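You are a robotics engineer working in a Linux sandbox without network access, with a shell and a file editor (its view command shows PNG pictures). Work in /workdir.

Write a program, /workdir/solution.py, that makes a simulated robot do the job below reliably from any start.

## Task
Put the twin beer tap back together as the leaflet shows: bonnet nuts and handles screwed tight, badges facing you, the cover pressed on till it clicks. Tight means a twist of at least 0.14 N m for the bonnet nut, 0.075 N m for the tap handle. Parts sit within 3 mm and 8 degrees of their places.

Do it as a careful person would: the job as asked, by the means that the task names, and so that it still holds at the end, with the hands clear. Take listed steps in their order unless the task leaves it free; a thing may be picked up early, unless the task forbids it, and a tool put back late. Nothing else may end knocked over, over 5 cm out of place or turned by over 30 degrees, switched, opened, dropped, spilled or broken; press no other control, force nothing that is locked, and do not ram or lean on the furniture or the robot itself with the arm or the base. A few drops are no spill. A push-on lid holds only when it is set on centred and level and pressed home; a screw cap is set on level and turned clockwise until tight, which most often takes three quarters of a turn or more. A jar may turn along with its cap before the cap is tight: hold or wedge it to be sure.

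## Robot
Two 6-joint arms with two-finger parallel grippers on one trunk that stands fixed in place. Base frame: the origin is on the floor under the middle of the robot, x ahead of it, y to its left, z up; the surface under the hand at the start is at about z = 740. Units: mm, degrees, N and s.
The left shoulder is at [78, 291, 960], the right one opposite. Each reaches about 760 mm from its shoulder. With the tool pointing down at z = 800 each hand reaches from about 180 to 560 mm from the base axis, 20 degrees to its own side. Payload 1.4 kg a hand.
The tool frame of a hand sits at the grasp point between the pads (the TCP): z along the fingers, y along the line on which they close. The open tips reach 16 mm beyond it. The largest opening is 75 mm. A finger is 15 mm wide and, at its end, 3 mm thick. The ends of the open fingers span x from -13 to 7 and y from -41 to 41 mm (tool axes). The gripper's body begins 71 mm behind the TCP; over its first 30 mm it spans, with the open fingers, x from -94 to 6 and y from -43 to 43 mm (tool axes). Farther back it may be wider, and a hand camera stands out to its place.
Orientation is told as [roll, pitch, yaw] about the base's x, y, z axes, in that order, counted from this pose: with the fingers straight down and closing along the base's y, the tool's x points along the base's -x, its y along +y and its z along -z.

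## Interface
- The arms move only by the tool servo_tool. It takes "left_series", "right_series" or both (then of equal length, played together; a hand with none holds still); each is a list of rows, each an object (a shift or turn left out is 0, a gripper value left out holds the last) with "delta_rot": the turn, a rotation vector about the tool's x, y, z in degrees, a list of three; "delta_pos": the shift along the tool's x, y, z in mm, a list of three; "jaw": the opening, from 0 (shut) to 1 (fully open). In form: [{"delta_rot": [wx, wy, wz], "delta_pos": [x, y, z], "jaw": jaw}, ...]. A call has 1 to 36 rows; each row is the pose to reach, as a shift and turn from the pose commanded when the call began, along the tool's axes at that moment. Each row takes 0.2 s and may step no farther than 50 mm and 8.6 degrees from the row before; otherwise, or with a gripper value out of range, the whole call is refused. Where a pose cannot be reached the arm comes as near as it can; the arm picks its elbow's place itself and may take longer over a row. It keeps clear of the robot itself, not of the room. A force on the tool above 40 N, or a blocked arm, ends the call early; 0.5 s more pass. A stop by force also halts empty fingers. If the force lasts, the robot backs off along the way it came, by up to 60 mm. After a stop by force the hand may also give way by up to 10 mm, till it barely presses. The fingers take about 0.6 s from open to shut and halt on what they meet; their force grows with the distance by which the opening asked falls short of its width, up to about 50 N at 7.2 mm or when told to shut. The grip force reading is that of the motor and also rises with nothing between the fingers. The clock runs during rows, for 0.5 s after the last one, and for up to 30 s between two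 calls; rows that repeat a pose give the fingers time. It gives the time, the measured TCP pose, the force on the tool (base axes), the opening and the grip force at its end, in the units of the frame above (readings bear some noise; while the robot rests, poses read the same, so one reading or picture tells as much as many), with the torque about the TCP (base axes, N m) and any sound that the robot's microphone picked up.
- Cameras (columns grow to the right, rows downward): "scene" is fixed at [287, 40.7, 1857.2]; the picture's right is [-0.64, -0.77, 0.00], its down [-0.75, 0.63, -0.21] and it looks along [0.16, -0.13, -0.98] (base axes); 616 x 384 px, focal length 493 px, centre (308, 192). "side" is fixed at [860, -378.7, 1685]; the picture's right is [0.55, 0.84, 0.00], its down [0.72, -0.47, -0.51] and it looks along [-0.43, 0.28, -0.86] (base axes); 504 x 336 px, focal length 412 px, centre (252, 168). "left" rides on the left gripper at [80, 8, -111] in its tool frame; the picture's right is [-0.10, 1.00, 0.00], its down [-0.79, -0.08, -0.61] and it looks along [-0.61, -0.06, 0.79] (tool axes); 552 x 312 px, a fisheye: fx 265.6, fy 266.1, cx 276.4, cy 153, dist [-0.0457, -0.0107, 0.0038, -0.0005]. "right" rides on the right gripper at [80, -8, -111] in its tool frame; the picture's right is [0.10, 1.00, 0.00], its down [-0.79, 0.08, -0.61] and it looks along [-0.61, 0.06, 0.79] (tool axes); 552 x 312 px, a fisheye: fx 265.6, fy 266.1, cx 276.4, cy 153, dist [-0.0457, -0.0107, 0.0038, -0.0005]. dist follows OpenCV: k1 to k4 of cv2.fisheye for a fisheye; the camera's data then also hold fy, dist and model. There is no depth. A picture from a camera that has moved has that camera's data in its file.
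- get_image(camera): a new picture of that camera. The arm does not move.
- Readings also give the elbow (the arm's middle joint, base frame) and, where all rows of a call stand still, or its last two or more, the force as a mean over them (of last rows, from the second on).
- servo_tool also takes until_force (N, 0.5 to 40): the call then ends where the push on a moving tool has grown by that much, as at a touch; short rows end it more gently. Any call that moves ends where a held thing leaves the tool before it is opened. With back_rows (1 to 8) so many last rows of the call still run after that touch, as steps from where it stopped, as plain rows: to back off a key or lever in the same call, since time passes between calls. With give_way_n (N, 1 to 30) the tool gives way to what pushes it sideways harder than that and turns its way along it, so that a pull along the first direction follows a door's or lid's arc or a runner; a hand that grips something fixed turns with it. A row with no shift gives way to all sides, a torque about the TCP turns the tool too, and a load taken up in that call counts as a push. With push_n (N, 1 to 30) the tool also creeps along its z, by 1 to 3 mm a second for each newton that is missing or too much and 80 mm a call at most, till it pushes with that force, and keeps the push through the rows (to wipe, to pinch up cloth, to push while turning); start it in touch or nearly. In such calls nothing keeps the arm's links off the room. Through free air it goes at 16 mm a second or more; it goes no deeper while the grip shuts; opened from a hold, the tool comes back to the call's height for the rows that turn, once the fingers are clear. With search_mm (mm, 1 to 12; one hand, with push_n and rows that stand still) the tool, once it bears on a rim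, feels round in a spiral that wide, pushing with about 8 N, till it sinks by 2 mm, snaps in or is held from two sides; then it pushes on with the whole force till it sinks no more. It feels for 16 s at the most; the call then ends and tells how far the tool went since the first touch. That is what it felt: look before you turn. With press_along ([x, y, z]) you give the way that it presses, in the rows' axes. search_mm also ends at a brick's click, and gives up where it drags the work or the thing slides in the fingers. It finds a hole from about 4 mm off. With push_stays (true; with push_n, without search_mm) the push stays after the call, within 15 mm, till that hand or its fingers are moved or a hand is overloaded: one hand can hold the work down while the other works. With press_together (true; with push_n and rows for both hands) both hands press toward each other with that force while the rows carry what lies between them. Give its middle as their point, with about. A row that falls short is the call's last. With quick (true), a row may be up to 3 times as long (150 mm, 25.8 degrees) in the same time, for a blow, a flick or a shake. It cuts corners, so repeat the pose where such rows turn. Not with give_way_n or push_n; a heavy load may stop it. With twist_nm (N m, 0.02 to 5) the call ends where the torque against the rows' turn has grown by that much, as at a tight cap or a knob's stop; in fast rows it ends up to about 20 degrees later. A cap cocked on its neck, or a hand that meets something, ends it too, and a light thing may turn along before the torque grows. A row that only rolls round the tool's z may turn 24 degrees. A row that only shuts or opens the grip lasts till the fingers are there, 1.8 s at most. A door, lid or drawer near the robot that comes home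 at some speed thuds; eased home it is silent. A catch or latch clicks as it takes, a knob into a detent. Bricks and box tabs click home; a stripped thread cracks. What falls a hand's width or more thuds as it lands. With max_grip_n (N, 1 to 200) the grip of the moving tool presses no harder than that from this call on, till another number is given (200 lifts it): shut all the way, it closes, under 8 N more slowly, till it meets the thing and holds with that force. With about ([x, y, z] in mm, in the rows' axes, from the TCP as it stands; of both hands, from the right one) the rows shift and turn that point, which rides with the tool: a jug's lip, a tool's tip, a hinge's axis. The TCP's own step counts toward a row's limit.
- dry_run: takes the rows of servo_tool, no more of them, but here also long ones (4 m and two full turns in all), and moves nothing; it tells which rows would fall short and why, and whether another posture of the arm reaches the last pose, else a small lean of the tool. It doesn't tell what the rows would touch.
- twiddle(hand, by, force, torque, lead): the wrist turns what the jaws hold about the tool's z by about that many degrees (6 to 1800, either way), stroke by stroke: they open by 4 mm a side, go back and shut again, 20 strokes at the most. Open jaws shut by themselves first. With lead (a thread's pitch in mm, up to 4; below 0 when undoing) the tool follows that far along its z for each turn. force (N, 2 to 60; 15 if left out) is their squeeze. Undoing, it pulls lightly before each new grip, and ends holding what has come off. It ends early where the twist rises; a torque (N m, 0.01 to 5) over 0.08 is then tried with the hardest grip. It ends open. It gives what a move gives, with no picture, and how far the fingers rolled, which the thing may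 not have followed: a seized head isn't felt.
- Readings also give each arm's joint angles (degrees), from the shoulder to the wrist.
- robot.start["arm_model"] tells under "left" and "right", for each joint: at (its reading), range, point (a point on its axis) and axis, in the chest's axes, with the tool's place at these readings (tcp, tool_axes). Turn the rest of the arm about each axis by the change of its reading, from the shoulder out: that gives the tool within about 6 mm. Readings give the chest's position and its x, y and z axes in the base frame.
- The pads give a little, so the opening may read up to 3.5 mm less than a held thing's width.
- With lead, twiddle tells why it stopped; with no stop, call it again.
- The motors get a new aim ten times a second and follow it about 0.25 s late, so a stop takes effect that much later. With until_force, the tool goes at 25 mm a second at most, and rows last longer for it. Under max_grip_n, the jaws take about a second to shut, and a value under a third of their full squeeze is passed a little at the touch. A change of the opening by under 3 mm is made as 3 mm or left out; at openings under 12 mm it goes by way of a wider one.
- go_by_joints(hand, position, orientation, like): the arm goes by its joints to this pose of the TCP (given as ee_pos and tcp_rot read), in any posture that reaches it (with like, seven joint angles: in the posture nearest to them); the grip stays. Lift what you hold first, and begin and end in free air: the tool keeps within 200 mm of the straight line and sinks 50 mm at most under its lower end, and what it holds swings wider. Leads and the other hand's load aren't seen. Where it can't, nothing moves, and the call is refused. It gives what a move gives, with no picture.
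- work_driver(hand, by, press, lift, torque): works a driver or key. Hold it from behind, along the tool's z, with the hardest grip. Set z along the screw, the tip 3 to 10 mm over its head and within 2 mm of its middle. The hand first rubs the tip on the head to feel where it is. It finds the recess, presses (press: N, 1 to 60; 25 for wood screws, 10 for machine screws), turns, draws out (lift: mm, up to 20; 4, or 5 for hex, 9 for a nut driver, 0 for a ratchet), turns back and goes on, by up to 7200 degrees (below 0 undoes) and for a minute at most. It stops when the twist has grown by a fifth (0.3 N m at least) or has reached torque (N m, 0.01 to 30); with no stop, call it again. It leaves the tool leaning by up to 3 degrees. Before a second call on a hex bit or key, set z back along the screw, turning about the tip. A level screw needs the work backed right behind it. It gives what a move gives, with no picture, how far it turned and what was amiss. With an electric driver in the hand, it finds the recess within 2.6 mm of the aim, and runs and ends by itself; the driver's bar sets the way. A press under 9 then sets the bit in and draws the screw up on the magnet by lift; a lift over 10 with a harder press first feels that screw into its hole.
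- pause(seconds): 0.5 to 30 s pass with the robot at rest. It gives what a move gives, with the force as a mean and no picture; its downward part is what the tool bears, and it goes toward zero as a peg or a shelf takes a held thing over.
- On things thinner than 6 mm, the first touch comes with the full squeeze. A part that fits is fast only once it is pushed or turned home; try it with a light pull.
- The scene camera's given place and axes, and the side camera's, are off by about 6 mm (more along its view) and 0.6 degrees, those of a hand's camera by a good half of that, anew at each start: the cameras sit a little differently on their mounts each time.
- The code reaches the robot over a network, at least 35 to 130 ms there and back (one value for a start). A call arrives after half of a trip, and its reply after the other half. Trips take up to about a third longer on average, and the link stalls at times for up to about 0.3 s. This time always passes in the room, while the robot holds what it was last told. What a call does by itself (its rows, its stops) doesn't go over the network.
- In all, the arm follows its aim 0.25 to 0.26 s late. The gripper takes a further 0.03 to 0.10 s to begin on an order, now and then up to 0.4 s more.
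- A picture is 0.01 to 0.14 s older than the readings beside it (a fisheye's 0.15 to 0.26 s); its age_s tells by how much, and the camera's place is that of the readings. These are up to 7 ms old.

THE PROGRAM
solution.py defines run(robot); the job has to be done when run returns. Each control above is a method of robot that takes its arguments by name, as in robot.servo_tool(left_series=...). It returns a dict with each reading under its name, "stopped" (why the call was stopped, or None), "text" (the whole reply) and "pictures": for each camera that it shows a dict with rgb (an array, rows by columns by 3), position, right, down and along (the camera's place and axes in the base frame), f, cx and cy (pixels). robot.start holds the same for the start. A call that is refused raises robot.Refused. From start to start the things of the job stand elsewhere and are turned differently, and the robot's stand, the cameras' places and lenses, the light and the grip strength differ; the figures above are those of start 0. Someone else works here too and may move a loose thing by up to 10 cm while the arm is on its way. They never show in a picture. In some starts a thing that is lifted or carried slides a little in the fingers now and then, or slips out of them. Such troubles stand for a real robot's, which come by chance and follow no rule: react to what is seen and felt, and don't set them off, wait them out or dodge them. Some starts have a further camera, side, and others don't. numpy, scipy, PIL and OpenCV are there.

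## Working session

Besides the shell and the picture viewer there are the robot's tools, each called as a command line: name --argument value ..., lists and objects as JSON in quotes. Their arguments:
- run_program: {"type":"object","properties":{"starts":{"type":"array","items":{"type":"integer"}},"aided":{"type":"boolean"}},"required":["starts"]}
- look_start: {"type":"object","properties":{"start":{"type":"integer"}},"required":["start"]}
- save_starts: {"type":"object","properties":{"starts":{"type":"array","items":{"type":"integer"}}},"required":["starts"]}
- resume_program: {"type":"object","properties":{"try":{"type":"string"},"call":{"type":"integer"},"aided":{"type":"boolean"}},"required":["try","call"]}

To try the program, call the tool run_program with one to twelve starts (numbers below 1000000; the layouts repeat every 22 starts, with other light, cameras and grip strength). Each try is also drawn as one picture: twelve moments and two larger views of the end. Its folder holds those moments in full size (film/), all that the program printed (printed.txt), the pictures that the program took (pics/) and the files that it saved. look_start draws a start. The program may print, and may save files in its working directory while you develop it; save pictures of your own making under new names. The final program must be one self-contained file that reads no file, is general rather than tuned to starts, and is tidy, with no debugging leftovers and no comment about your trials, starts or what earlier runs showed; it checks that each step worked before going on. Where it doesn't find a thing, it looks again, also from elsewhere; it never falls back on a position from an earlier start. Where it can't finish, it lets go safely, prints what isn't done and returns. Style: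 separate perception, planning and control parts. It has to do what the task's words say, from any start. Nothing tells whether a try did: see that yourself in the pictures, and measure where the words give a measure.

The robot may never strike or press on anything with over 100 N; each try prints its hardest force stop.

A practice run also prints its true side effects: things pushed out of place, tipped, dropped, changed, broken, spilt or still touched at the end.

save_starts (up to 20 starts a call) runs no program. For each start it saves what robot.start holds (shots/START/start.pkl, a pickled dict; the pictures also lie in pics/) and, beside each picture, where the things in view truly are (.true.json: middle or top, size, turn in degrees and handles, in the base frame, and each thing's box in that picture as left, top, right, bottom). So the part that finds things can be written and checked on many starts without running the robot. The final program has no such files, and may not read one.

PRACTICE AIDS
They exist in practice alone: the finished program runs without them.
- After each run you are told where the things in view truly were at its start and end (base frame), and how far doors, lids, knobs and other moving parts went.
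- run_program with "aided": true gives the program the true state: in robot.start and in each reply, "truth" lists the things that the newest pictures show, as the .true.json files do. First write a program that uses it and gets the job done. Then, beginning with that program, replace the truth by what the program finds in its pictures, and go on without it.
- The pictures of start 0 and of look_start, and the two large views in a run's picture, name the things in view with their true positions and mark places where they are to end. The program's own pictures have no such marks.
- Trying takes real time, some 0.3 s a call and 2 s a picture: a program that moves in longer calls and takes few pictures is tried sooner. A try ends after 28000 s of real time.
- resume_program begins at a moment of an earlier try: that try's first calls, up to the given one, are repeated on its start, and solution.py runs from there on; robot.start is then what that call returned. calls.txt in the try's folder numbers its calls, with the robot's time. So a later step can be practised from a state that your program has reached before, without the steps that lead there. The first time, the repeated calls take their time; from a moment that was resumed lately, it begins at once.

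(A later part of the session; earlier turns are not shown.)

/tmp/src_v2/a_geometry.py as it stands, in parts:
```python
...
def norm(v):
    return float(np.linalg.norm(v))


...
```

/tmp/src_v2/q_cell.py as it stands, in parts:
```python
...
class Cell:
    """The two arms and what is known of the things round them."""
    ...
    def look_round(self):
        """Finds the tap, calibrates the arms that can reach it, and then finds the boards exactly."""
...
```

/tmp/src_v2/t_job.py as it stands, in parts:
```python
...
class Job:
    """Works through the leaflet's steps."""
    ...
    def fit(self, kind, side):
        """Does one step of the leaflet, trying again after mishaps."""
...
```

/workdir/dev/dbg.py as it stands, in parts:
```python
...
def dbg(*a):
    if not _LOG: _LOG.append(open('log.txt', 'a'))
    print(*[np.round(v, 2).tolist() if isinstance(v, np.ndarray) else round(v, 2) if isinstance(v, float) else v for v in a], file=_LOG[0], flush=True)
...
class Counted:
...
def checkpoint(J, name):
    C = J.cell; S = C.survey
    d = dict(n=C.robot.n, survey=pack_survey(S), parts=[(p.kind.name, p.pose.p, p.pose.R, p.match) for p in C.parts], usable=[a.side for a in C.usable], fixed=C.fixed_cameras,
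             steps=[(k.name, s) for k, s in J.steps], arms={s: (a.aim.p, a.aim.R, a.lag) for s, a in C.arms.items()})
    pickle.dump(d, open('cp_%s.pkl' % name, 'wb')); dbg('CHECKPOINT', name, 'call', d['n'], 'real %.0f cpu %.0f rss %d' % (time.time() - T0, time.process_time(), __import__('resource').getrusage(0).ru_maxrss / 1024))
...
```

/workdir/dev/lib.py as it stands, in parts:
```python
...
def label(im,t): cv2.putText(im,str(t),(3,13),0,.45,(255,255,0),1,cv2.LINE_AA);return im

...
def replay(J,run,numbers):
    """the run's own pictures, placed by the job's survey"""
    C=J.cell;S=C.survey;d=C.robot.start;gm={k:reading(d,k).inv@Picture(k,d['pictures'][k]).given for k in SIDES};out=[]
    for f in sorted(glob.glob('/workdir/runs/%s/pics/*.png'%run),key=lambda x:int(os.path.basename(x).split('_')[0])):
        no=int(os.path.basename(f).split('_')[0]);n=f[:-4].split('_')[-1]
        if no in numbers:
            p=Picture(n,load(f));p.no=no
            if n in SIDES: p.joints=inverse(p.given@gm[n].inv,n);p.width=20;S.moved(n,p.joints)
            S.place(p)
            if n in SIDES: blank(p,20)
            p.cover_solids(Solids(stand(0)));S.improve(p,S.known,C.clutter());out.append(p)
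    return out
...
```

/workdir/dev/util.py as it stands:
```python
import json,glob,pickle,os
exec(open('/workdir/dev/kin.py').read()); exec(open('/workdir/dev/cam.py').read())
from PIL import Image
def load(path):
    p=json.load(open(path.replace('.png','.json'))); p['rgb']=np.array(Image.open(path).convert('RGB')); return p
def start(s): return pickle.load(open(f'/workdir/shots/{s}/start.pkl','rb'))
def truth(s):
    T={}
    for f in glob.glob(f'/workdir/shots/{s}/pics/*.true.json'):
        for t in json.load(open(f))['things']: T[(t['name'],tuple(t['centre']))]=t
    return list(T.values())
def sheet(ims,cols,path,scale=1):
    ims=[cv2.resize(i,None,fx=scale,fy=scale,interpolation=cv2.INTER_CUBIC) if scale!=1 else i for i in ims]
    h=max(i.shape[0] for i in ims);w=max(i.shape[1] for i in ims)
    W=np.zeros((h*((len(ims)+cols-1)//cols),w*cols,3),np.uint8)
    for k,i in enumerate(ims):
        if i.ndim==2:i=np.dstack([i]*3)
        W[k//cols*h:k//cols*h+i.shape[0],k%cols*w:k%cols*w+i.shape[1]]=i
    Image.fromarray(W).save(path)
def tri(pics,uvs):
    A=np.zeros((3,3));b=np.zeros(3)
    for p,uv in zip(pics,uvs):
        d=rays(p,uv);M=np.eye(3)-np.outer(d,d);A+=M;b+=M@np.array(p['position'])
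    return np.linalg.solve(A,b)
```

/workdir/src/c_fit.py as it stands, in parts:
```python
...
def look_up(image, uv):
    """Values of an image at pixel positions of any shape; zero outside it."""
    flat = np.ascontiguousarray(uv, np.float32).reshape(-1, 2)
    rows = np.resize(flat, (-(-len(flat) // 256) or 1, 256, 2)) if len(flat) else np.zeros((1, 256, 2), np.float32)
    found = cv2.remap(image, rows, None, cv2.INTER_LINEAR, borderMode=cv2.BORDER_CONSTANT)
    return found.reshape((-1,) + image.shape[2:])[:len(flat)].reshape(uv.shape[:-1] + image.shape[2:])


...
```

View /workdir/runs/107_start158/film.png

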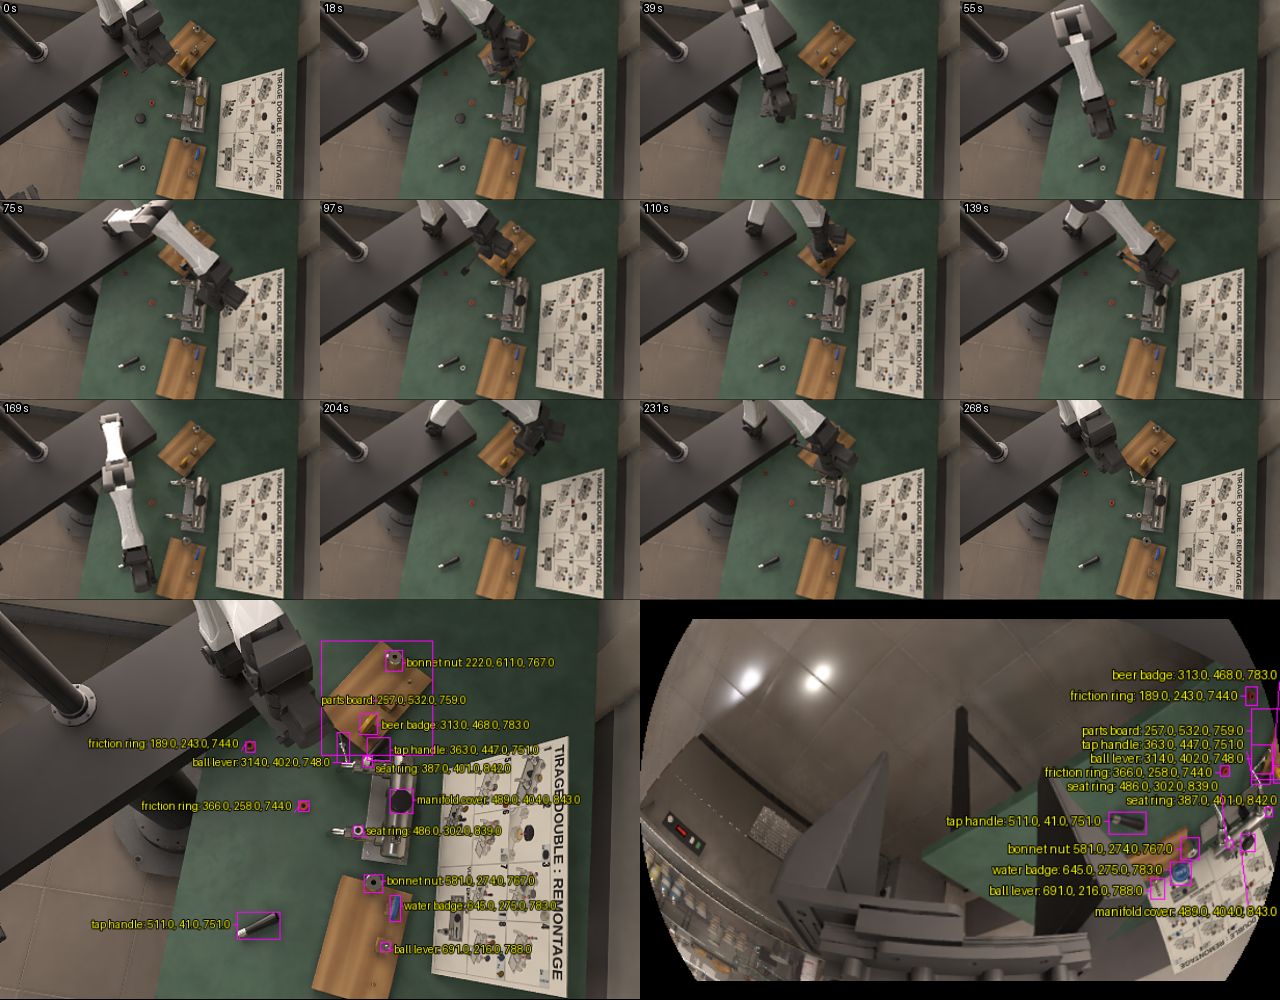

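```bash
cd /workdir/dev; cat > t40.py <<'EOF'
from lib import *
ims=[]
for n in sys.argv[2].split(','):
    f=glob.glob('/workdir/runs/%s/pics/%03d_*.png'%(sys.argv[1],int(n)))[0]
    im=np.array(Image.open(f).convert('RGB'))[::-1,::-1]
    ims.append(label(cv2.resize(np.ascontiguousarray(im[60:260,186:366]),None,fx=2,fy=2,interpolation=cv2.INTER_CUBIC),n))
sheet(ims,5,'/workdir/v/a.png')
EOF
rm -f ../v/a.png; ./py t40.py 107_start158 177,183,186,190,192,195,197,200,202,205
```

```text
(no output)
```

View /workdir/v/a.png

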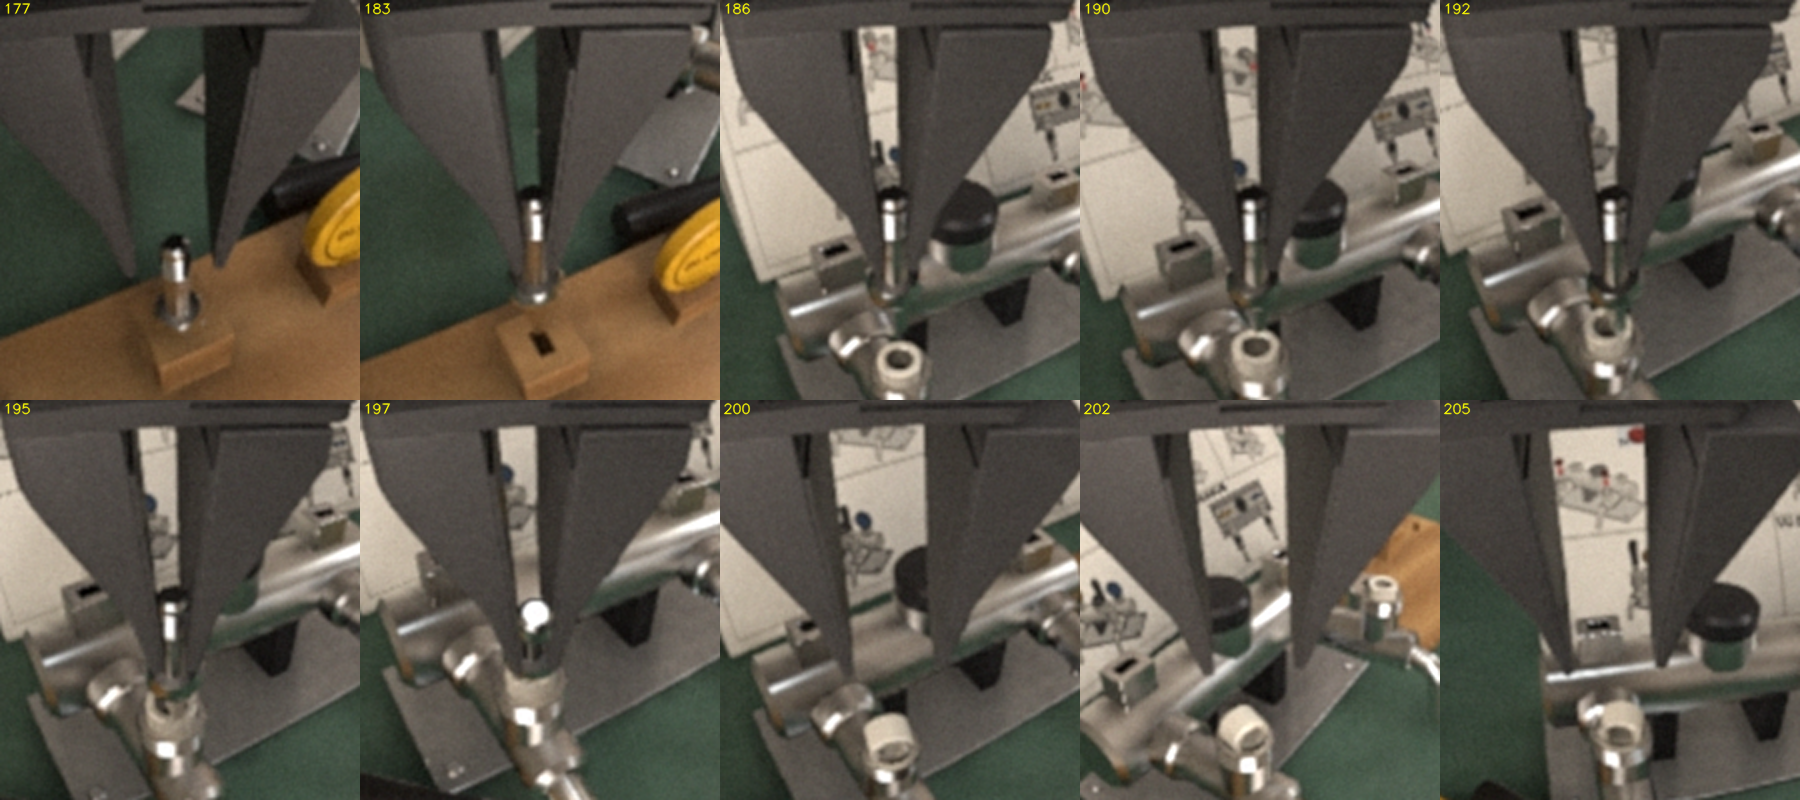

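```bash
cd /workdir; cat > dev/x_res.py <<'EOT'


def run(robot):
    robot = Counted(robot)
    J = Job(Cell(robot))
    J.cell.look_round()
    checkpoint(J, len(J.steps))
    for _ in range(4):
        dbg("STEP", J.steps[0][0].name, J.steps[0][1])
        J.fit(*J.steps[0])
        del J.steps[0]
        checkpoint(J, len(J.steps))
EOT
dev/build.sh dev/x_res.py; sed -n 405,440p src/d_survey.py | grep -v "# DBG$"; sed -n 58,188p src/p_arm.py | grep -v "# DBG$"
```

```text
3123 solution.py
        fit, self.x, self.covariance, self.part_pose = max(outcomes, key=first)
        return fit

    def check_hold(self, picture, fresh, carried):
        """Fits the held part to a picture, and gives the fit.

        Every picture shows it alike, so one counts only if the grip is fresh or the part has clearly slid.
        How large the part looks depends a little on what lies behind it, and so tells nothing of a slide.
        The likeliest slide, above all for a part just carried, is straight down; the others bear a handicap.
        """
        kept = self.covariance.copy()
        self.loosen("part size", [0.025])
        firm, support = self._fit(picture, ["part"])
        found, fit, sized, slides = support.get("part", [0.0])[0], share_of(support.values()), self.covariance, []
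        for deviations, sinking, handicap in self.SLIDES[:2 + (fit < 0.45)]:
            self.covariance = sized.copy()
            self.loosen_grip(deviations, sinking)
            loose, support = self._fit(picture, ["part"])
            share = share_of(support.values())
            if share > 0.47:
                state = loose[1][np.isin(loose[0], self.SLOTS["part"])]
                gripped = Solids(self.shapes["part"].at(nudged_pose(self.part_pose, state))).distance(PAD_FACE).min() < 1
                sunk = carried and not handicap and 2.2 < norm((state - self.state("part"))[:3]) < 18 and share > fit - 0.005
                if gripped and (sunk or share > fit + (0.05 if fresh else 0.08) and support["part"][0] > 1.1 * found + 3):
                    slides.append((share - handicap, share, loose, self.covariance))
        if slides:
            _, fit, loose, self.covariance = max(slides, key=first)
            self._update(*loose)
            return fit
        self.covariance = sized if fresh else kept
        if fresh and fit > 0.4:
            self._update(*firm)
        return fit
    def send(self, aims, opening=None, **options):
        """Runs through poses as the arm reads them; tells why it stopped early, if it did."""
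        count = math.ceil(max(norm(aims[0].p - self.aim.p) / 45, norm(turn_of(aims[0].R @ self.aim.R.T)) / 8))
        aims = [self.aim.toward(aims[0], k / count) for k in range(1, count)] + list(aims)
        rows = [{"delta_pos": self.aim.inv(aim.p).tolist(), "delta_rot": turn_of(self.aim.R.T @ aim.R).tolist()}
                for aim in aims]
        if opening is not None:
            rows[0]["jaw"] = min(1.0, opening / 75.0)
        self.restless |= min(self.joints[2], inverse(aims[-1], self.side)[2]) < self.STRETCHED
        try:
            self.read(self.robot.servo_tool(**{self.side + "_series": rows}, **options))
        except self.robot.Refused as refusal:
            raise Trouble("a move of the %s hand was refused (%s)" % (self.side, refusal)) from refusal
        stopped = self.reply["stopped"] or (self.OUT_OF_REACH if self.OUT_OF_REACH in self.reply["text"] else None)
        self.aim, self.lag = (self.reading, np.zeros(6)) if stopped else (aims[-1], self.lag)
        return stopped

    def plan(self, goal, room, width):
        """The poses, one for each row, of a free way to where the joints read `goal`."""
        hand, palm = self.hand(width), len(palm_balls(self.side))

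        def gaps_at(joints):
            """The room round the fingers and their load, round the rest of the arm, and over the parts on the table."""
            balls = np.concatenate([placed(hand, self.survey.tool(self.side, joints)), link_balls(joints, self.side)[1]])
            gaps, fingers = room.gaps(balls), len(hand) - palm
            return np.array([gaps[:fingers].min(), gaps[fingers:].min(),
                             (balls[:, 2] - balls[:, 3]).min() - TABLE - NUT.height + 10])

        for margin, count in ((22, 40), (18, 120), (9, 40)):
            corners = find_path(self.joints, goal, gaps_at, self.side, margin, count)
            if corners:
                return rows_along(corners, self.side)
        raise Trouble("there is no free way for the %s hand" % self.side)

    def travel(self, goal, room, opening=None):
        """Goes through free air to the pose where the joints read `goal`."""
        for _ in range(3):
            aims = self.plan(goal, room, max(self.width, opening or 0))
            aims += aims[-1:] * (5 if goal[2] < self.STRETCHED else 1)
            stopped = next(filter(None, (self.send(aims[k:k + 36], opening) for k in range(0, len(aims), 36))), None)
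            if stopped != self.OUT_OF_REACH:
                break
            self.settle()
        if stopped:
            raise Trouble("the %s hand was stopped on its way" % self.side)
        self.settle()

    def settle(self):
        """Measures the joints' lag in free air. More than is natural means that a stop has shifted the robot's own aim."""
        if norm(self.reading.p - self.aim.p) > 7 or norm(turn_of(self.reading.R @ self.aim.R.T)) > 2.5:
            self.aim = self.reading
        self.lag = self.measured_lag()

    def reaches(self, pose):
        return joint_room(self.survey.joints_for(self.side, pose)) > 0

    def joints_for(self, pose):
        joints = self.survey.joints_for(self.side, pose)
        if joint_room(joints) < -1:
            raise Trouble("the %s hand cannot reach that far" % self.side)
        return joints

    def aim_for(self, pose, push=None, point=None):
        """What to command so that the tool has this pose and, as its joints give, pushes so at a point."""
        joints = self.joints_for(pose)
        if push is not None:
            levers = jacobian(joints, self.side, pose.inv(point))[:3] * math.degrees(1e-3)
            joints = joints + np.degrees(levers.T @ push / self.STIFFNESS)
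        return forward(joints - self.lag, self.side)

    def glide(self, pose, step=12.0, opening=None, **options):
        """Goes to a pose in a straight line, by `step` millimetres a row."""
        goal = self.aim_for(pose)
        count = max(norm(goal.p - self.aim.p) / step, norm(turn_of(goal.R @ self.aim.R.T)) / 6, 1)
        count = min(math.ceil(count), 35)
        aims = [self.aim.toward(goal, (k + 1) / count) for k in range(count)]
        return self.send(aims + [goal], opening, **options)

    def withdraw(self, start, offset):
        """Glides to this offset from a pose, or as far that way as the arm reaches."""
        poses = (start.shifted(share * offset) for share in np.linspace(1, 0, 11))
        for pose in itertools.islice(filter(self.reaches, poses), 1):
            self.glide(pose)

    def measured_lag(self):
        return self.joints - inverse(self.aim, self.side)

    def move(self, pose, within=2.0, step=12.0):
        """Glides to a pose through free air and makes up for what the joints lag behind."""
        lag, miss = self.lag, np.zeros(3)
        for _ in range(3):
            stopped, before, miss = self.glide(pose, step), miss, self.pose.p - pose.p
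            if stopped or norm(miss) > 6 and miss @ before > 0.7 * before @ before > 25:
                self.lag = lag
                self.glide(self.pose)
                raise Trouble("the %s hand met something" % self.side)
            self.lag = self.lag + (self.measured_lag() - self.lag) * (1.0 if norm(miss) > 5 and miss @ before >= 0 else 0.5)
            if norm(miss) < within:
                break

    def grip(self, opening, force=200):
        self.send([self.aim] * 2, opening, max_grip_n=force)

    def back_off(self):
        """Lets go of whatever the fingers squeeze, and lifts a low hand a little."""
        self.load = np.zeros((0, 4))
        if self.reply[self.side + "_finger_force"] > 5:
            self.grip(self.width + 12)
        if self.pose.p[2] < TABLE + 235:
            self.withdraw(self.pose, 25 * UP)
            self.settle()

    def picture(self):
        """A picture of the hand's camera, taken at rest, in which the fingers are marked as hiding what lies behind them."""
        picture = None
        for _ in range(6):
            earlier, picture = picture, Picture(self.side, self.robot.get_image(camera=self.side)["pictures"][self.side])
            self.restless = self.restless and (earlier is None or picture.differs_from(earlier))
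            if not self.restless and norm(picture.given.p - self.reading(self.mount.p)) < 2:
                break
            self.read(self.robot.pause(seconds=0.5))
        picture.joints, picture.width = self.joints, self.width
        self.survey.place(picture)
        for hull in finger_hulls(self.width):
            picture.cover(picture.tool(hull), 3)
        picture.cover(picture.tool(grid(np.linspace(-94, 8, 5), np.linspace(-60, 60, 9), -62)), 3)
        return picture
```

run_program --starts '[158]' --aided true

```text
start 158: the program ran to its end; ended at 230 s after 154 calls; force stops 0; side effects: none; picture: runs/108_start158/film.png
truly, at the start (base frame, mm): seat ring middle [249.0, 481.0, 756.0], turned -26.0 degrees; ball lever middle [297.0, 541.0, 788.0], turned -77.0 degrees; friction ring middle [189.0, 243.0, 744.0], turned -117.0 degrees; beer badge middle [313.0, 468.0, 783.0], turned -77.0 degrees; seat ring middle [561.0, 73.0, 746.0], turned 150.0 degrees; ball lever middle [691.0, 216.0, 788.0], turned -52.0 degrees; friction ring middle [366.0, 258.0, 744.0], turned -81.0 degrees; water badge middle [645.0, 275.0, 783.0], turned -52.0 degrees; bonnet nut middle [222.0, 611.0, 767.0], turned -99.0 degrees; tap handle middle [363.0, 447.0, 751.0], turned -25.0 degrees; bonnet nut middle [581.0, 274.0, 767.0], turned -59.0 degrees; tap handle middle [511.0, 41.0, 751.0], turned -101.0 degrees; manifold cover middle [392.0, 182.0, 747.0], turned -54.0 degrees; parts board middle [257.0, 532.0, 759.0], turned -77.0 degrees
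truly, at the end (base frame, mm): seat ring middle [386.0, 401.0, 839.0], turned 14.0 degrees; ball lever middle [387.0, 401.0, 855.0], turned -43.0 degrees; friction ring middle [189.0, 243.0, 744.0], turned -117.0 degrees; beer badge middle [313.0, 467.0, 783.0], turned -77.0 degrees; seat ring middle [486.0, 302.0, 839.0], turned 174.0 degrees; ball lever middle [691.0, 216.0, 788.0], turned -52.0 degrees; friction ring middle [366.0, 258.0, 744.0], turned -81.0 degrees; water badge middle [645.0, 275.0, 783.0], turned -52.0 degrees; bonnet nut middle [222.0, 611.0, 767.0], turned -99.0 degrees; tap handle middle [363.0, 447.0, 751.0], turned -26.0 degrees; bonnet nut middle [581.0, 274.0, 767.0], turned -59.0 degrees; tap handle middle [511.0, 41.0, 751.0], turned -101.0 degrees; manifold cover middle [489.0, 404.0, 843.0], turned -19.0 degrees; parts board middle [257.0, 532.0, 759.0], turned -77.0 degrees; leaflet middle [701.0, 475.0, 873.0], turned -43.0 degrees; parts board middle [659.0, 191.0, 759.0], turned -52.0 degrees
```

View /workdir/runs/107_start161/film.png

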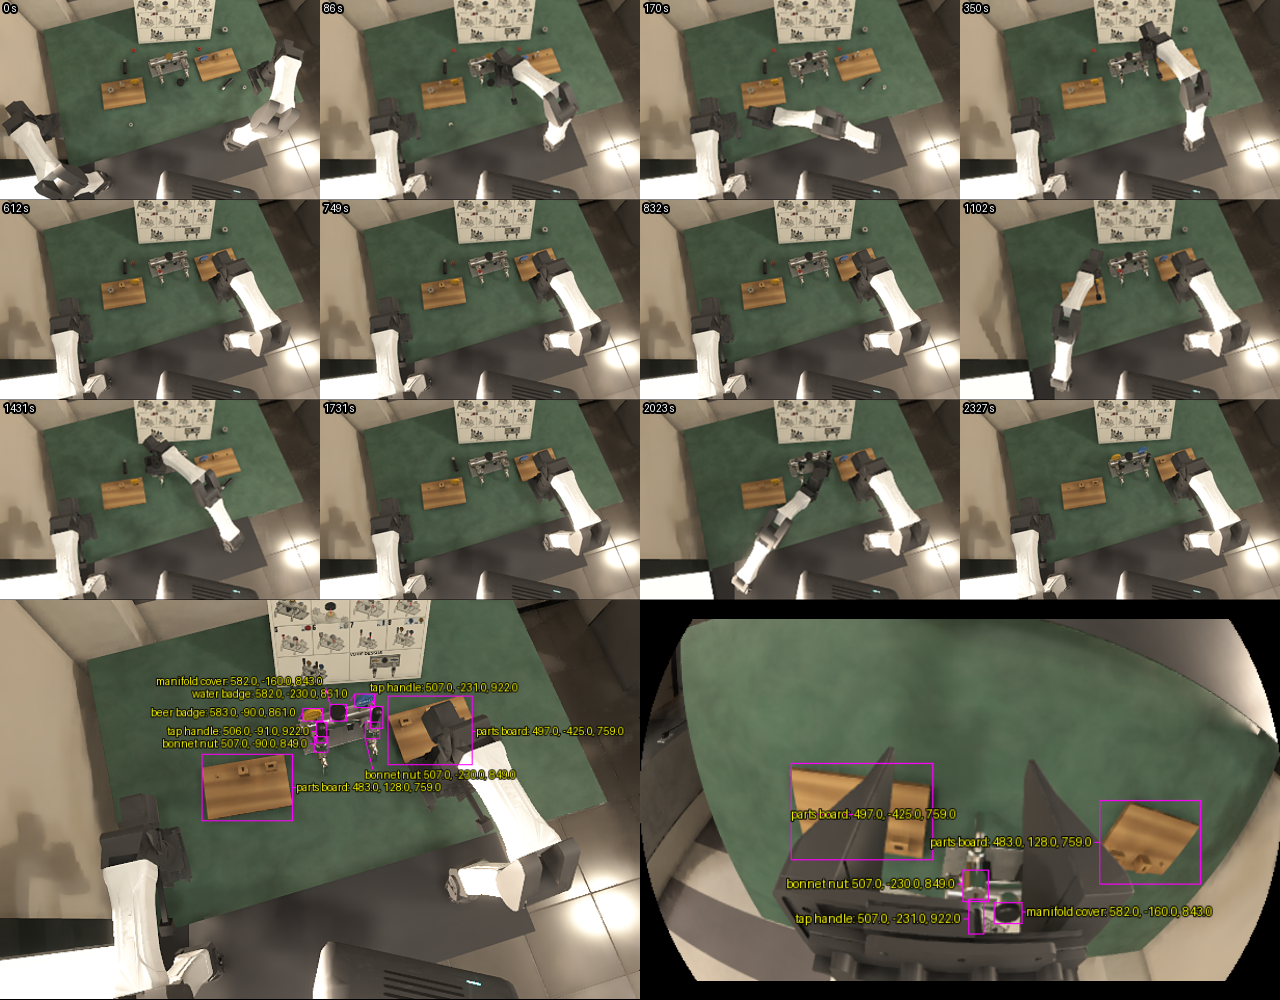

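```bash
cd /workdir/dev; cat ../runs/107_start161/pics/400_*.json 2>/dev/null | head -c 600; ls ../runs/107_start161/pics/*.png | wc -l; cat > t41.py <<'EOF'
from lib import *
run=sys.argv[1]
fs=sorted(glob.glob('/workdir/runs/%s/pics/*.png'%run),key=lambda f:int(os.path.basename(f).split('_')[0]))
calls=[l.split() for l in open('/workdir/runs/%s/calls.txt'%run)]
gi=[c for c in calls if c[-1]=='get_image']
fs=[f for f in fs if not os.path.basename(f).startswith('000')]
print(len(fs),len(gi))
last=None;out=[]
for f,c in zip(fs,gi):
    j=json.load(open(f[:-4]+'.json')) if os.path.exists(f[:-4]+'.json') else None
    if not j: out.append('%s@%s'%(os.path.basename(f)[:-4],c[1]));continue
    p=np.array(j['position']);a=np.array(j['along']);d=np.array(j['down']);tcp=p+a*136+d*(-4)
    if float(sys.argv[2])<float(c[1])<float(sys.argv[3]) and (last is None or norm(tcp-last)>25): out.append('%s@%.0f(%d,%d,%d)'%(os.path.basename(f)[:-4].replace('_left','l').replace('_right','r'),float(c[1]),*tcp));last=tcp
print(' '.join(out))
EOF
./py t41.py 107_start161 330 1300 | cut -c1-5000
```

```text
475
471 471
267r@331(496,-226,916) 274r@347(504,-225,884) 278r@351(506,-225,925) 281l@357(586,142,909) 285l@362(528,12,908) 291l@377(711,14,801) 295l@380(712,14,773) 306l@399(603,113,859) 310l@404(556,21,857) 314_scene@409(131,24,1816) 315_side@409(655,-1108,1610) 317l@414(599,80,819) 321l@418(581,36,815) 329r@433(627,42,817) 335r@438(629,44,792) 345l@454(567,136,859) 349l@458(520,41,857) 351_scene@461(131,24,1816) 352_side@461(655,-1108,1610) 354r@466(576,-352,833) 358r@470(552,-421,881) 361r@474(615,-360,809) 363r@475(614,-360,784) 371r@484(615,-361,810) 374r@489(504,-84,938) 385r@505(502,-80,885) 388r@509(503,-79,935) 392l@516(605,79,820) 396l@521(584,36,816) 402r@533(627,42,819) 415l@549(570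,136,859) 419l@553(523,42,856) 421_scene@556(131,24,1816) 422_side@556(655,-1108,1610) 424l@562(604,80,815) 428l@566(588,37,813) 436r@584(629,40,819) 452l@604(550,93,880) 456l@608(512,42,856) 460_scene@612(131,24,1816) 461_side@612(655,-1108,1610) 463l@617(599,78,817) 467l@622(581,36,816) 473r@635(627,41,810) 482l@648(568,138,860) 486l@652(522,43,857) 488_scene@655(131,24,1816) 489_side@655(655,-1108,1610) 491l@661(605,81,818) 495l@665(586,39,814) 503r@682(629,41,819) 514l@698(570,139,857) 518l@701(519,39,858) 520_scene@705(131,24,1816) 521_side@705(655,-1108,1610) 523l@710(599,78,820) 527l@714(583,35,817) 534r@728(628,42,815) 544l@742(567,134,859) 548l@746(521,40,857) 550_scene@749(131,24,1816) 551_side@749(655,-1108,1610) 553l@754(602,79,817) 557l@759(583,37,817) 567l@781(569,135,862) 571l@785(523,41,858) 574_scene@789(131,24,1816) 575_side@789(655,-1108,1610) 577l@794(596,79,819) 581l@798(579,33,819) 587r@811(630,42,817) 597l@825(565,134,862) 601l@829(517,41,858) 604_scene@832(131,24,1816) 605_side@832(655,-1108,1610) 607l@838(599,79,817) 611l@842(580,37,815) 619l@863(565,135,858) 623l@867(516,40,858) 625_scene@870(131,24,1816) 626_side@870(655,-1108,1610) 628l@876(598,85,817) 632l@880(581,40,814) 642l@904(566,136,858) 646l@908(518,41,855) 648_scene@911(131,24,1816) 649_side@911(655,-1108,1610) 651l@916(602,82,816) 655l@921(585,39,814) 662r@935(627,42,816) 673l@950(564,143,859) 677l@954(515,40,857) 679_scene@957(131,24,1816) 680_side@957(655,-1108,1610) 682l@963(603,77,815) 686l@967(583,33,816) 694l@992(566,134,856) 698l@996(519,40,854) 700_scene@1000(131,24,1816) 701_side@1000(655,-1108,1610) 703l@1005(603,79,815) 707l@1009(585,39,813) 713r@1025(632,41,821) 721l@1039(564,139,859) 725l@1043(517,45,855) 727_scene@1046(131,24,1816) 728_side@1046(655,-1108,1610) 730l@1052(602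,83,816) 734l@1056(585,39,814) 740r@1071(631,41,819) 745r@1076(631,44,790) 761l@1099(557,97,877) 766l@1102(520,47,854) 770_scene@1106(131,24,1816) 771_side@1106(655,-1108,1610) 773l@1112(608,69,816) 777l@1115(546,44,857) 782l@1122(656,54,800) 802l@1143(293,9,787) 807l@1147(285,12,759) 813r@1159(256,1,839) 817r@1163(274,-24,835) 821r@1166(275,13,810) 831r@1178(503,-222,935) 837r@1186(504,-226,908) 839r@1192(506,-225,879) 842r@1196(507,-225,929) 845l@1202(471,213,850) 847l@1204(464,177,851) 850l@1209(504,186,817) 853l@1212(502,189,789) 858l@1218(503,187,815) 862_scene@1224(131,24,1816) 863_side@1224(655,-1108,1610) 865l@1227(466,214,847) 867l@1230(461,178,850) 870l@1235(499,187,816) 872l@1236(501,188,789) 880l@1247(501,-77,929) 884l@1251(504,-83,882) 905l@1290(502,-81,857) 908l@1295(505,-83,933)
```

```bash
cd /workdir/dev; awk '$2>424 && $2<456 || $2>524 && $2<550 {printf "%s %s %s; ",$1,$2,substr($4,1,3)}' ../runs/107_start161/calls.txt; cat > t42.py <<'EOF'
from lib import *
ims=[]
for n in sys.argv[2].split(','):
    f=glob.glob('/workdir/runs/%s/pics/%03d_*.png'%(sys.argv[1],int(n)))[0]
    im=np.array(Image.open(f).convert('RGB'))
    ims.append(label(cv2.resize(np.ascontiguousarray(im[::-1,::-1] if 'left' in f or 'right' in f else im),(552,312)),n))
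sheet(ims,3,'/workdir/v/a.png')
EOF
ls ../runs/107_start161/pics | grep "^3[23].*png\|^4[01].*png" | tr '\n' ' '; rm -f ../v/a.png; ./py t42.py 107_start161 321,329,335,351,402,745
```

```text
288 425.6 ser; 289 430.8 ser; 290 431.8 ser; 291 432.8 ser; 292 432.8 get; 293 433.9 pau; 294 434.1 get; 295 436.0 ser; 296 437.0 ser; 297 438.0 ser; 298 438.1 get; 299 439.2 pau; 300 439.3 get; 301 441.5 ser; 302 442.5 ser; 303 443.7 ser; 304 445.1 ser; 305 451.0 ser; 306 454.0 ser; 307 454.1 get; 308 455.2 pau; 309 455.3 get; 359 527.0 ser; 360 532.2 ser; 361 533.2 ser; 362 533.3 get; 363 534.3 pau; 364 534.4 get; 365 535.5 pau; 366 535.6 get; 367 536.7 pau; 368 536.8 get; 369 538.7 ser; 370 540.1 ser; 371 541.5 ser; 372 546.0 ser; 373 549.1 ser; 374 549.2 get; 321_left.png 323_left.png 329_right.png 331_right.png 335_right.png 337_right.png 402_right.png 404_right.png 406_right.png 408_right.png 415_left.png 417_left.png 419_left.png 
```

View /workdir/v/a.png

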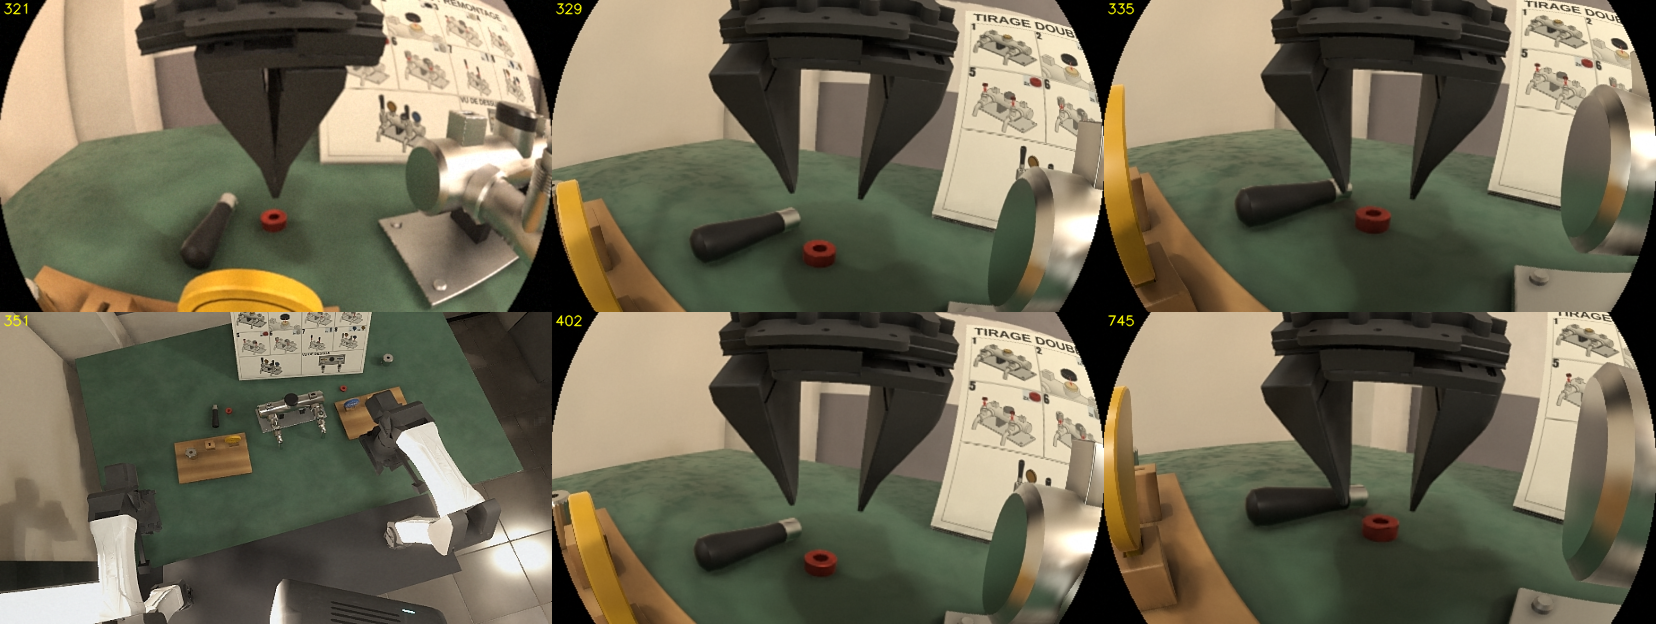

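```bash
cd /workdir/dev; sed -i 's/im\[60:260,186:366\]),None,fx=2,fy=2/im[135:255,231:321]),None,fx=4,fy=4/' t40.py; rm -f ../v/a.png; ./py t40.py 107_start158 190,192,195,197,200; awk '/STEP ball lever/{f=1} f' ../runs/108_start158/log.txt | grep -v "^improve" | cut -c1-150 | tail -32; grep -n "SLIDES" -A2 ../src/d_survey.py | head -5; sed -n 286,305p ../src/d_survey.py
```

```text
  send l 3 to [288.9, 536.7, 813.4] err [-1.8, 0.0, 2.3] [-0.2, 0.0, 0.1] F [0.6, -0.3, 0.9] T [-0.02, 0.02, 0.0] w 21.4 0.1  
  send l 2 to [288.9, 536.0, 811.0] err [-1.7, 0.2, 0.8] [-0.3, -0.1, 0.2] F [1.4, 1.0, 0.3] T [-0.05, 0.01, -0.03] w 21.4 0.0  
  send l 2 to [289.3, 535.7, 810.9] err [-1.3, -0.2, 0.7] [-0.3, -0.1, 0.1] F [0.7, 0.4, 2.7] T [-0.07, 0.01, 0.03] w 6.4 52.0 {'max_grip_n': 200} 
gripped 6.4 8
  send l 5 to [288.2, 534.7, 853.5] err [-2.4, -0.9, -2.1] [-0.4, -0.0, 0.1] F [0.0, -0.2, -2.2] T [0.0, -0.01, 0.01] w 6.4 52.1  
slide? 0.0 0.41 0.43 [-0.24, -0.81, -0.29, 0.76, -0.76, 1.37]
slide? 0.03 0.41 0.43 [1.28, -0.76, 0.88, 1.07, 6.63, 1.68]
slide? 0.08 0.41 0.46 [10.32, 2.15, -3.19, -1.54, 20.97, -1.6]
T 30 ball l H fit 0.41 off [33.9, 160.8, -25.4] tilt 1 F [0, 0, -2] true -25.2 t0 e-t [-7, -4, 0]
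  send l 12 to [375.4, 394.8, 919.1] err [-3.1, -2.4, -0.2] [-0.1, -0.0, -0.3] F [-1.3, -1.0, -1.5] T [-0.04, -0.01, -0.05] w 6.4 51.9  
slide? 0.0 0.5 0.52 [0.88, 0.51, -1.92, -0.94, 0.65, 1.52]
slide? 0.03 0.5 0.41 [20.35, 1.5, 5.62, -1.37, 16.62, -1.16]
T 31 ball l H fit 0.50 off [-3.6, 0.7, 40.9] tilt 0 F [-1, -1, -2] true 41.8 t1 e-t [-7, -3, -1]
TRY edge ball lever 0 0
  send l 3 to [375.7, 393.0, 907.4] err [-1.5, -1.2, -1.7] [-0.3, 0.2, -0.3] F [3.9, 2.3, 0.3] T [-0.04, 0.0, -0.03] w 6.4 51.8  
  send l 2 to [375.5, 392.7, 907.9] err [-0.9, -1.0, -1.8] [-0.3, 0.2, -0.3] F [1.7, 0.9, -1.6] T [-0.05, 0.01, -0.03] w 6.4 51.7  
slide? 0.0 0.53 0.57 [0.22, 0.56, -0.42, -0.99, 0.12, -0.61]
slide? 0.03 0.53 0.52 [23.4, 1.32, 12.0, -1.09, 16.12, -1.43]
T 32 ball l H fit 0.53 off [3.1, 0.4, 30.3] tilt 8 F [2, 1, -2] true 29.8 t7 e-t [-6, -3, -1]
  send l 34 to [381.9, 399.4, 900.1] err [1.3, 0.5, 0.4] [0.3, -0.1, 0.2] F [-4.3, -1.7, -1.2] T [0.04, -0.02, 0.02] w 6.4 51.4  
slide? 0.0 0.57 0.64 [-1.7, 0.51, 0.11, -0.95, -2.52, -0.3]
slide? 0.03 0.57 0.47 [24.45, 0.22, 3.62, -0.15, 18.13, -2.1]
T 33 ball l H fit 0.57 off [4.6, -1.0, 22.3] tilt 1 F [-4, -2, -1] true 22.8 t1 e-t [-7, -3, -1]
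TRY lower ball lever 0.0 1 [0.0, 0.0, 0.0]
  send l 24 to [376.9, 395.1, 879.3] err [-3.6, -3.2, 0.9] [-0.9, 0.4, 0.0] F [-2.9, -2.2, -1.3] T [-0.04, -0.01, 0.01] w 6.4 51.9  
slide? 0.0 0.56 0.56 [-1.36, -0.3, 0.96, 0.49, -1.25, 0.49]
slide? 0.03 0.56 0.57 [-4.89, -0.39, -0.52, 0.63, -5.85, 1.03]
T 34 ball l H fit 0.56 off [-3.5, -0.6, 0.9] tilt 1 F [-3, -2, -1] true 2.8 t5 e-t [-8, -4, -2]
  send l 2 to [378.5, 396.7, 878.5] err [-2.2, -1.2, 0.2] [-0.3, 0.1, 0.1] F [-2.1, -1.5, 1.2] T [-0.04, 0.05, 0.0] w 22.4 0.0 {'max_grip_n': 200} 
  send l 5 to [379.7, 396.0, 919.8] err [1.1, -0.2, -1.1] [-0.0, 0.1, -0.1] F [2.6, 1.7, -0.4] T [0.03, 0.0, -0.01] w 22.4 0.0  
T 35 ball l - fit 0.56 off [-2.1, -1.6, 1.2] tilt 2 F [3, 2, 0] true -0.2 t0 e-t [-9, -5, 1]
CHECKPOINT 9 call 154 real 163 cpu 35 rss 363
107:    SLIDES = [([0.8, 0.3, 0.8, 1, 2, 1], 4.5, 0.0), ([3, 0.3, 3, 1, 8, 1], 2.0, 0.025), ([10, 1, 10, 3, 24, 3], 0.0, 0.08)]
108-
109-    def __init__(self):
--
420:        for deviations, sinking, handicap in self.SLIDES[:2 + (fit < 0.45)]:
                self.loosen(name, [5, 5, 2])

    def loosen_grip(self, deviations, sinking=0.0):
        """Allows for the held part having shifted, turned about the pads, and sunk between them by about this much."""
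        change = np.eye(6, 7)
        change[:3, 3:6] = np.cross(np.eye(3), np.radians(self.held.p - PADS)).T
        change[:3, 6] = UP @ self.frame(self.holder).R * [1, 0, 1]
        change *= [*deviations, sinking]
        self.covariance[np.ix_(self.SLOTS["part"], self.SLOTS["part"])] += change @ change.T

    def follow(self, shape, pose, deviations):
        """Begins to follow a part that lies at about this pose."""
        self.shapes["part"], self.part_pose, self.holder = shape, pose, None
        self.reset("part", 0, deviations)
        self.reset("part size", 0, self.DEVIATIONS["part size"])

    def mount(self, kind, side):
        """Makes a part one with the tap."""
        self.shapes["tap"] = Shape(*self.shapes["tap"].pieces, Fixed(kind.shape, seat_of(kind, side)))
```

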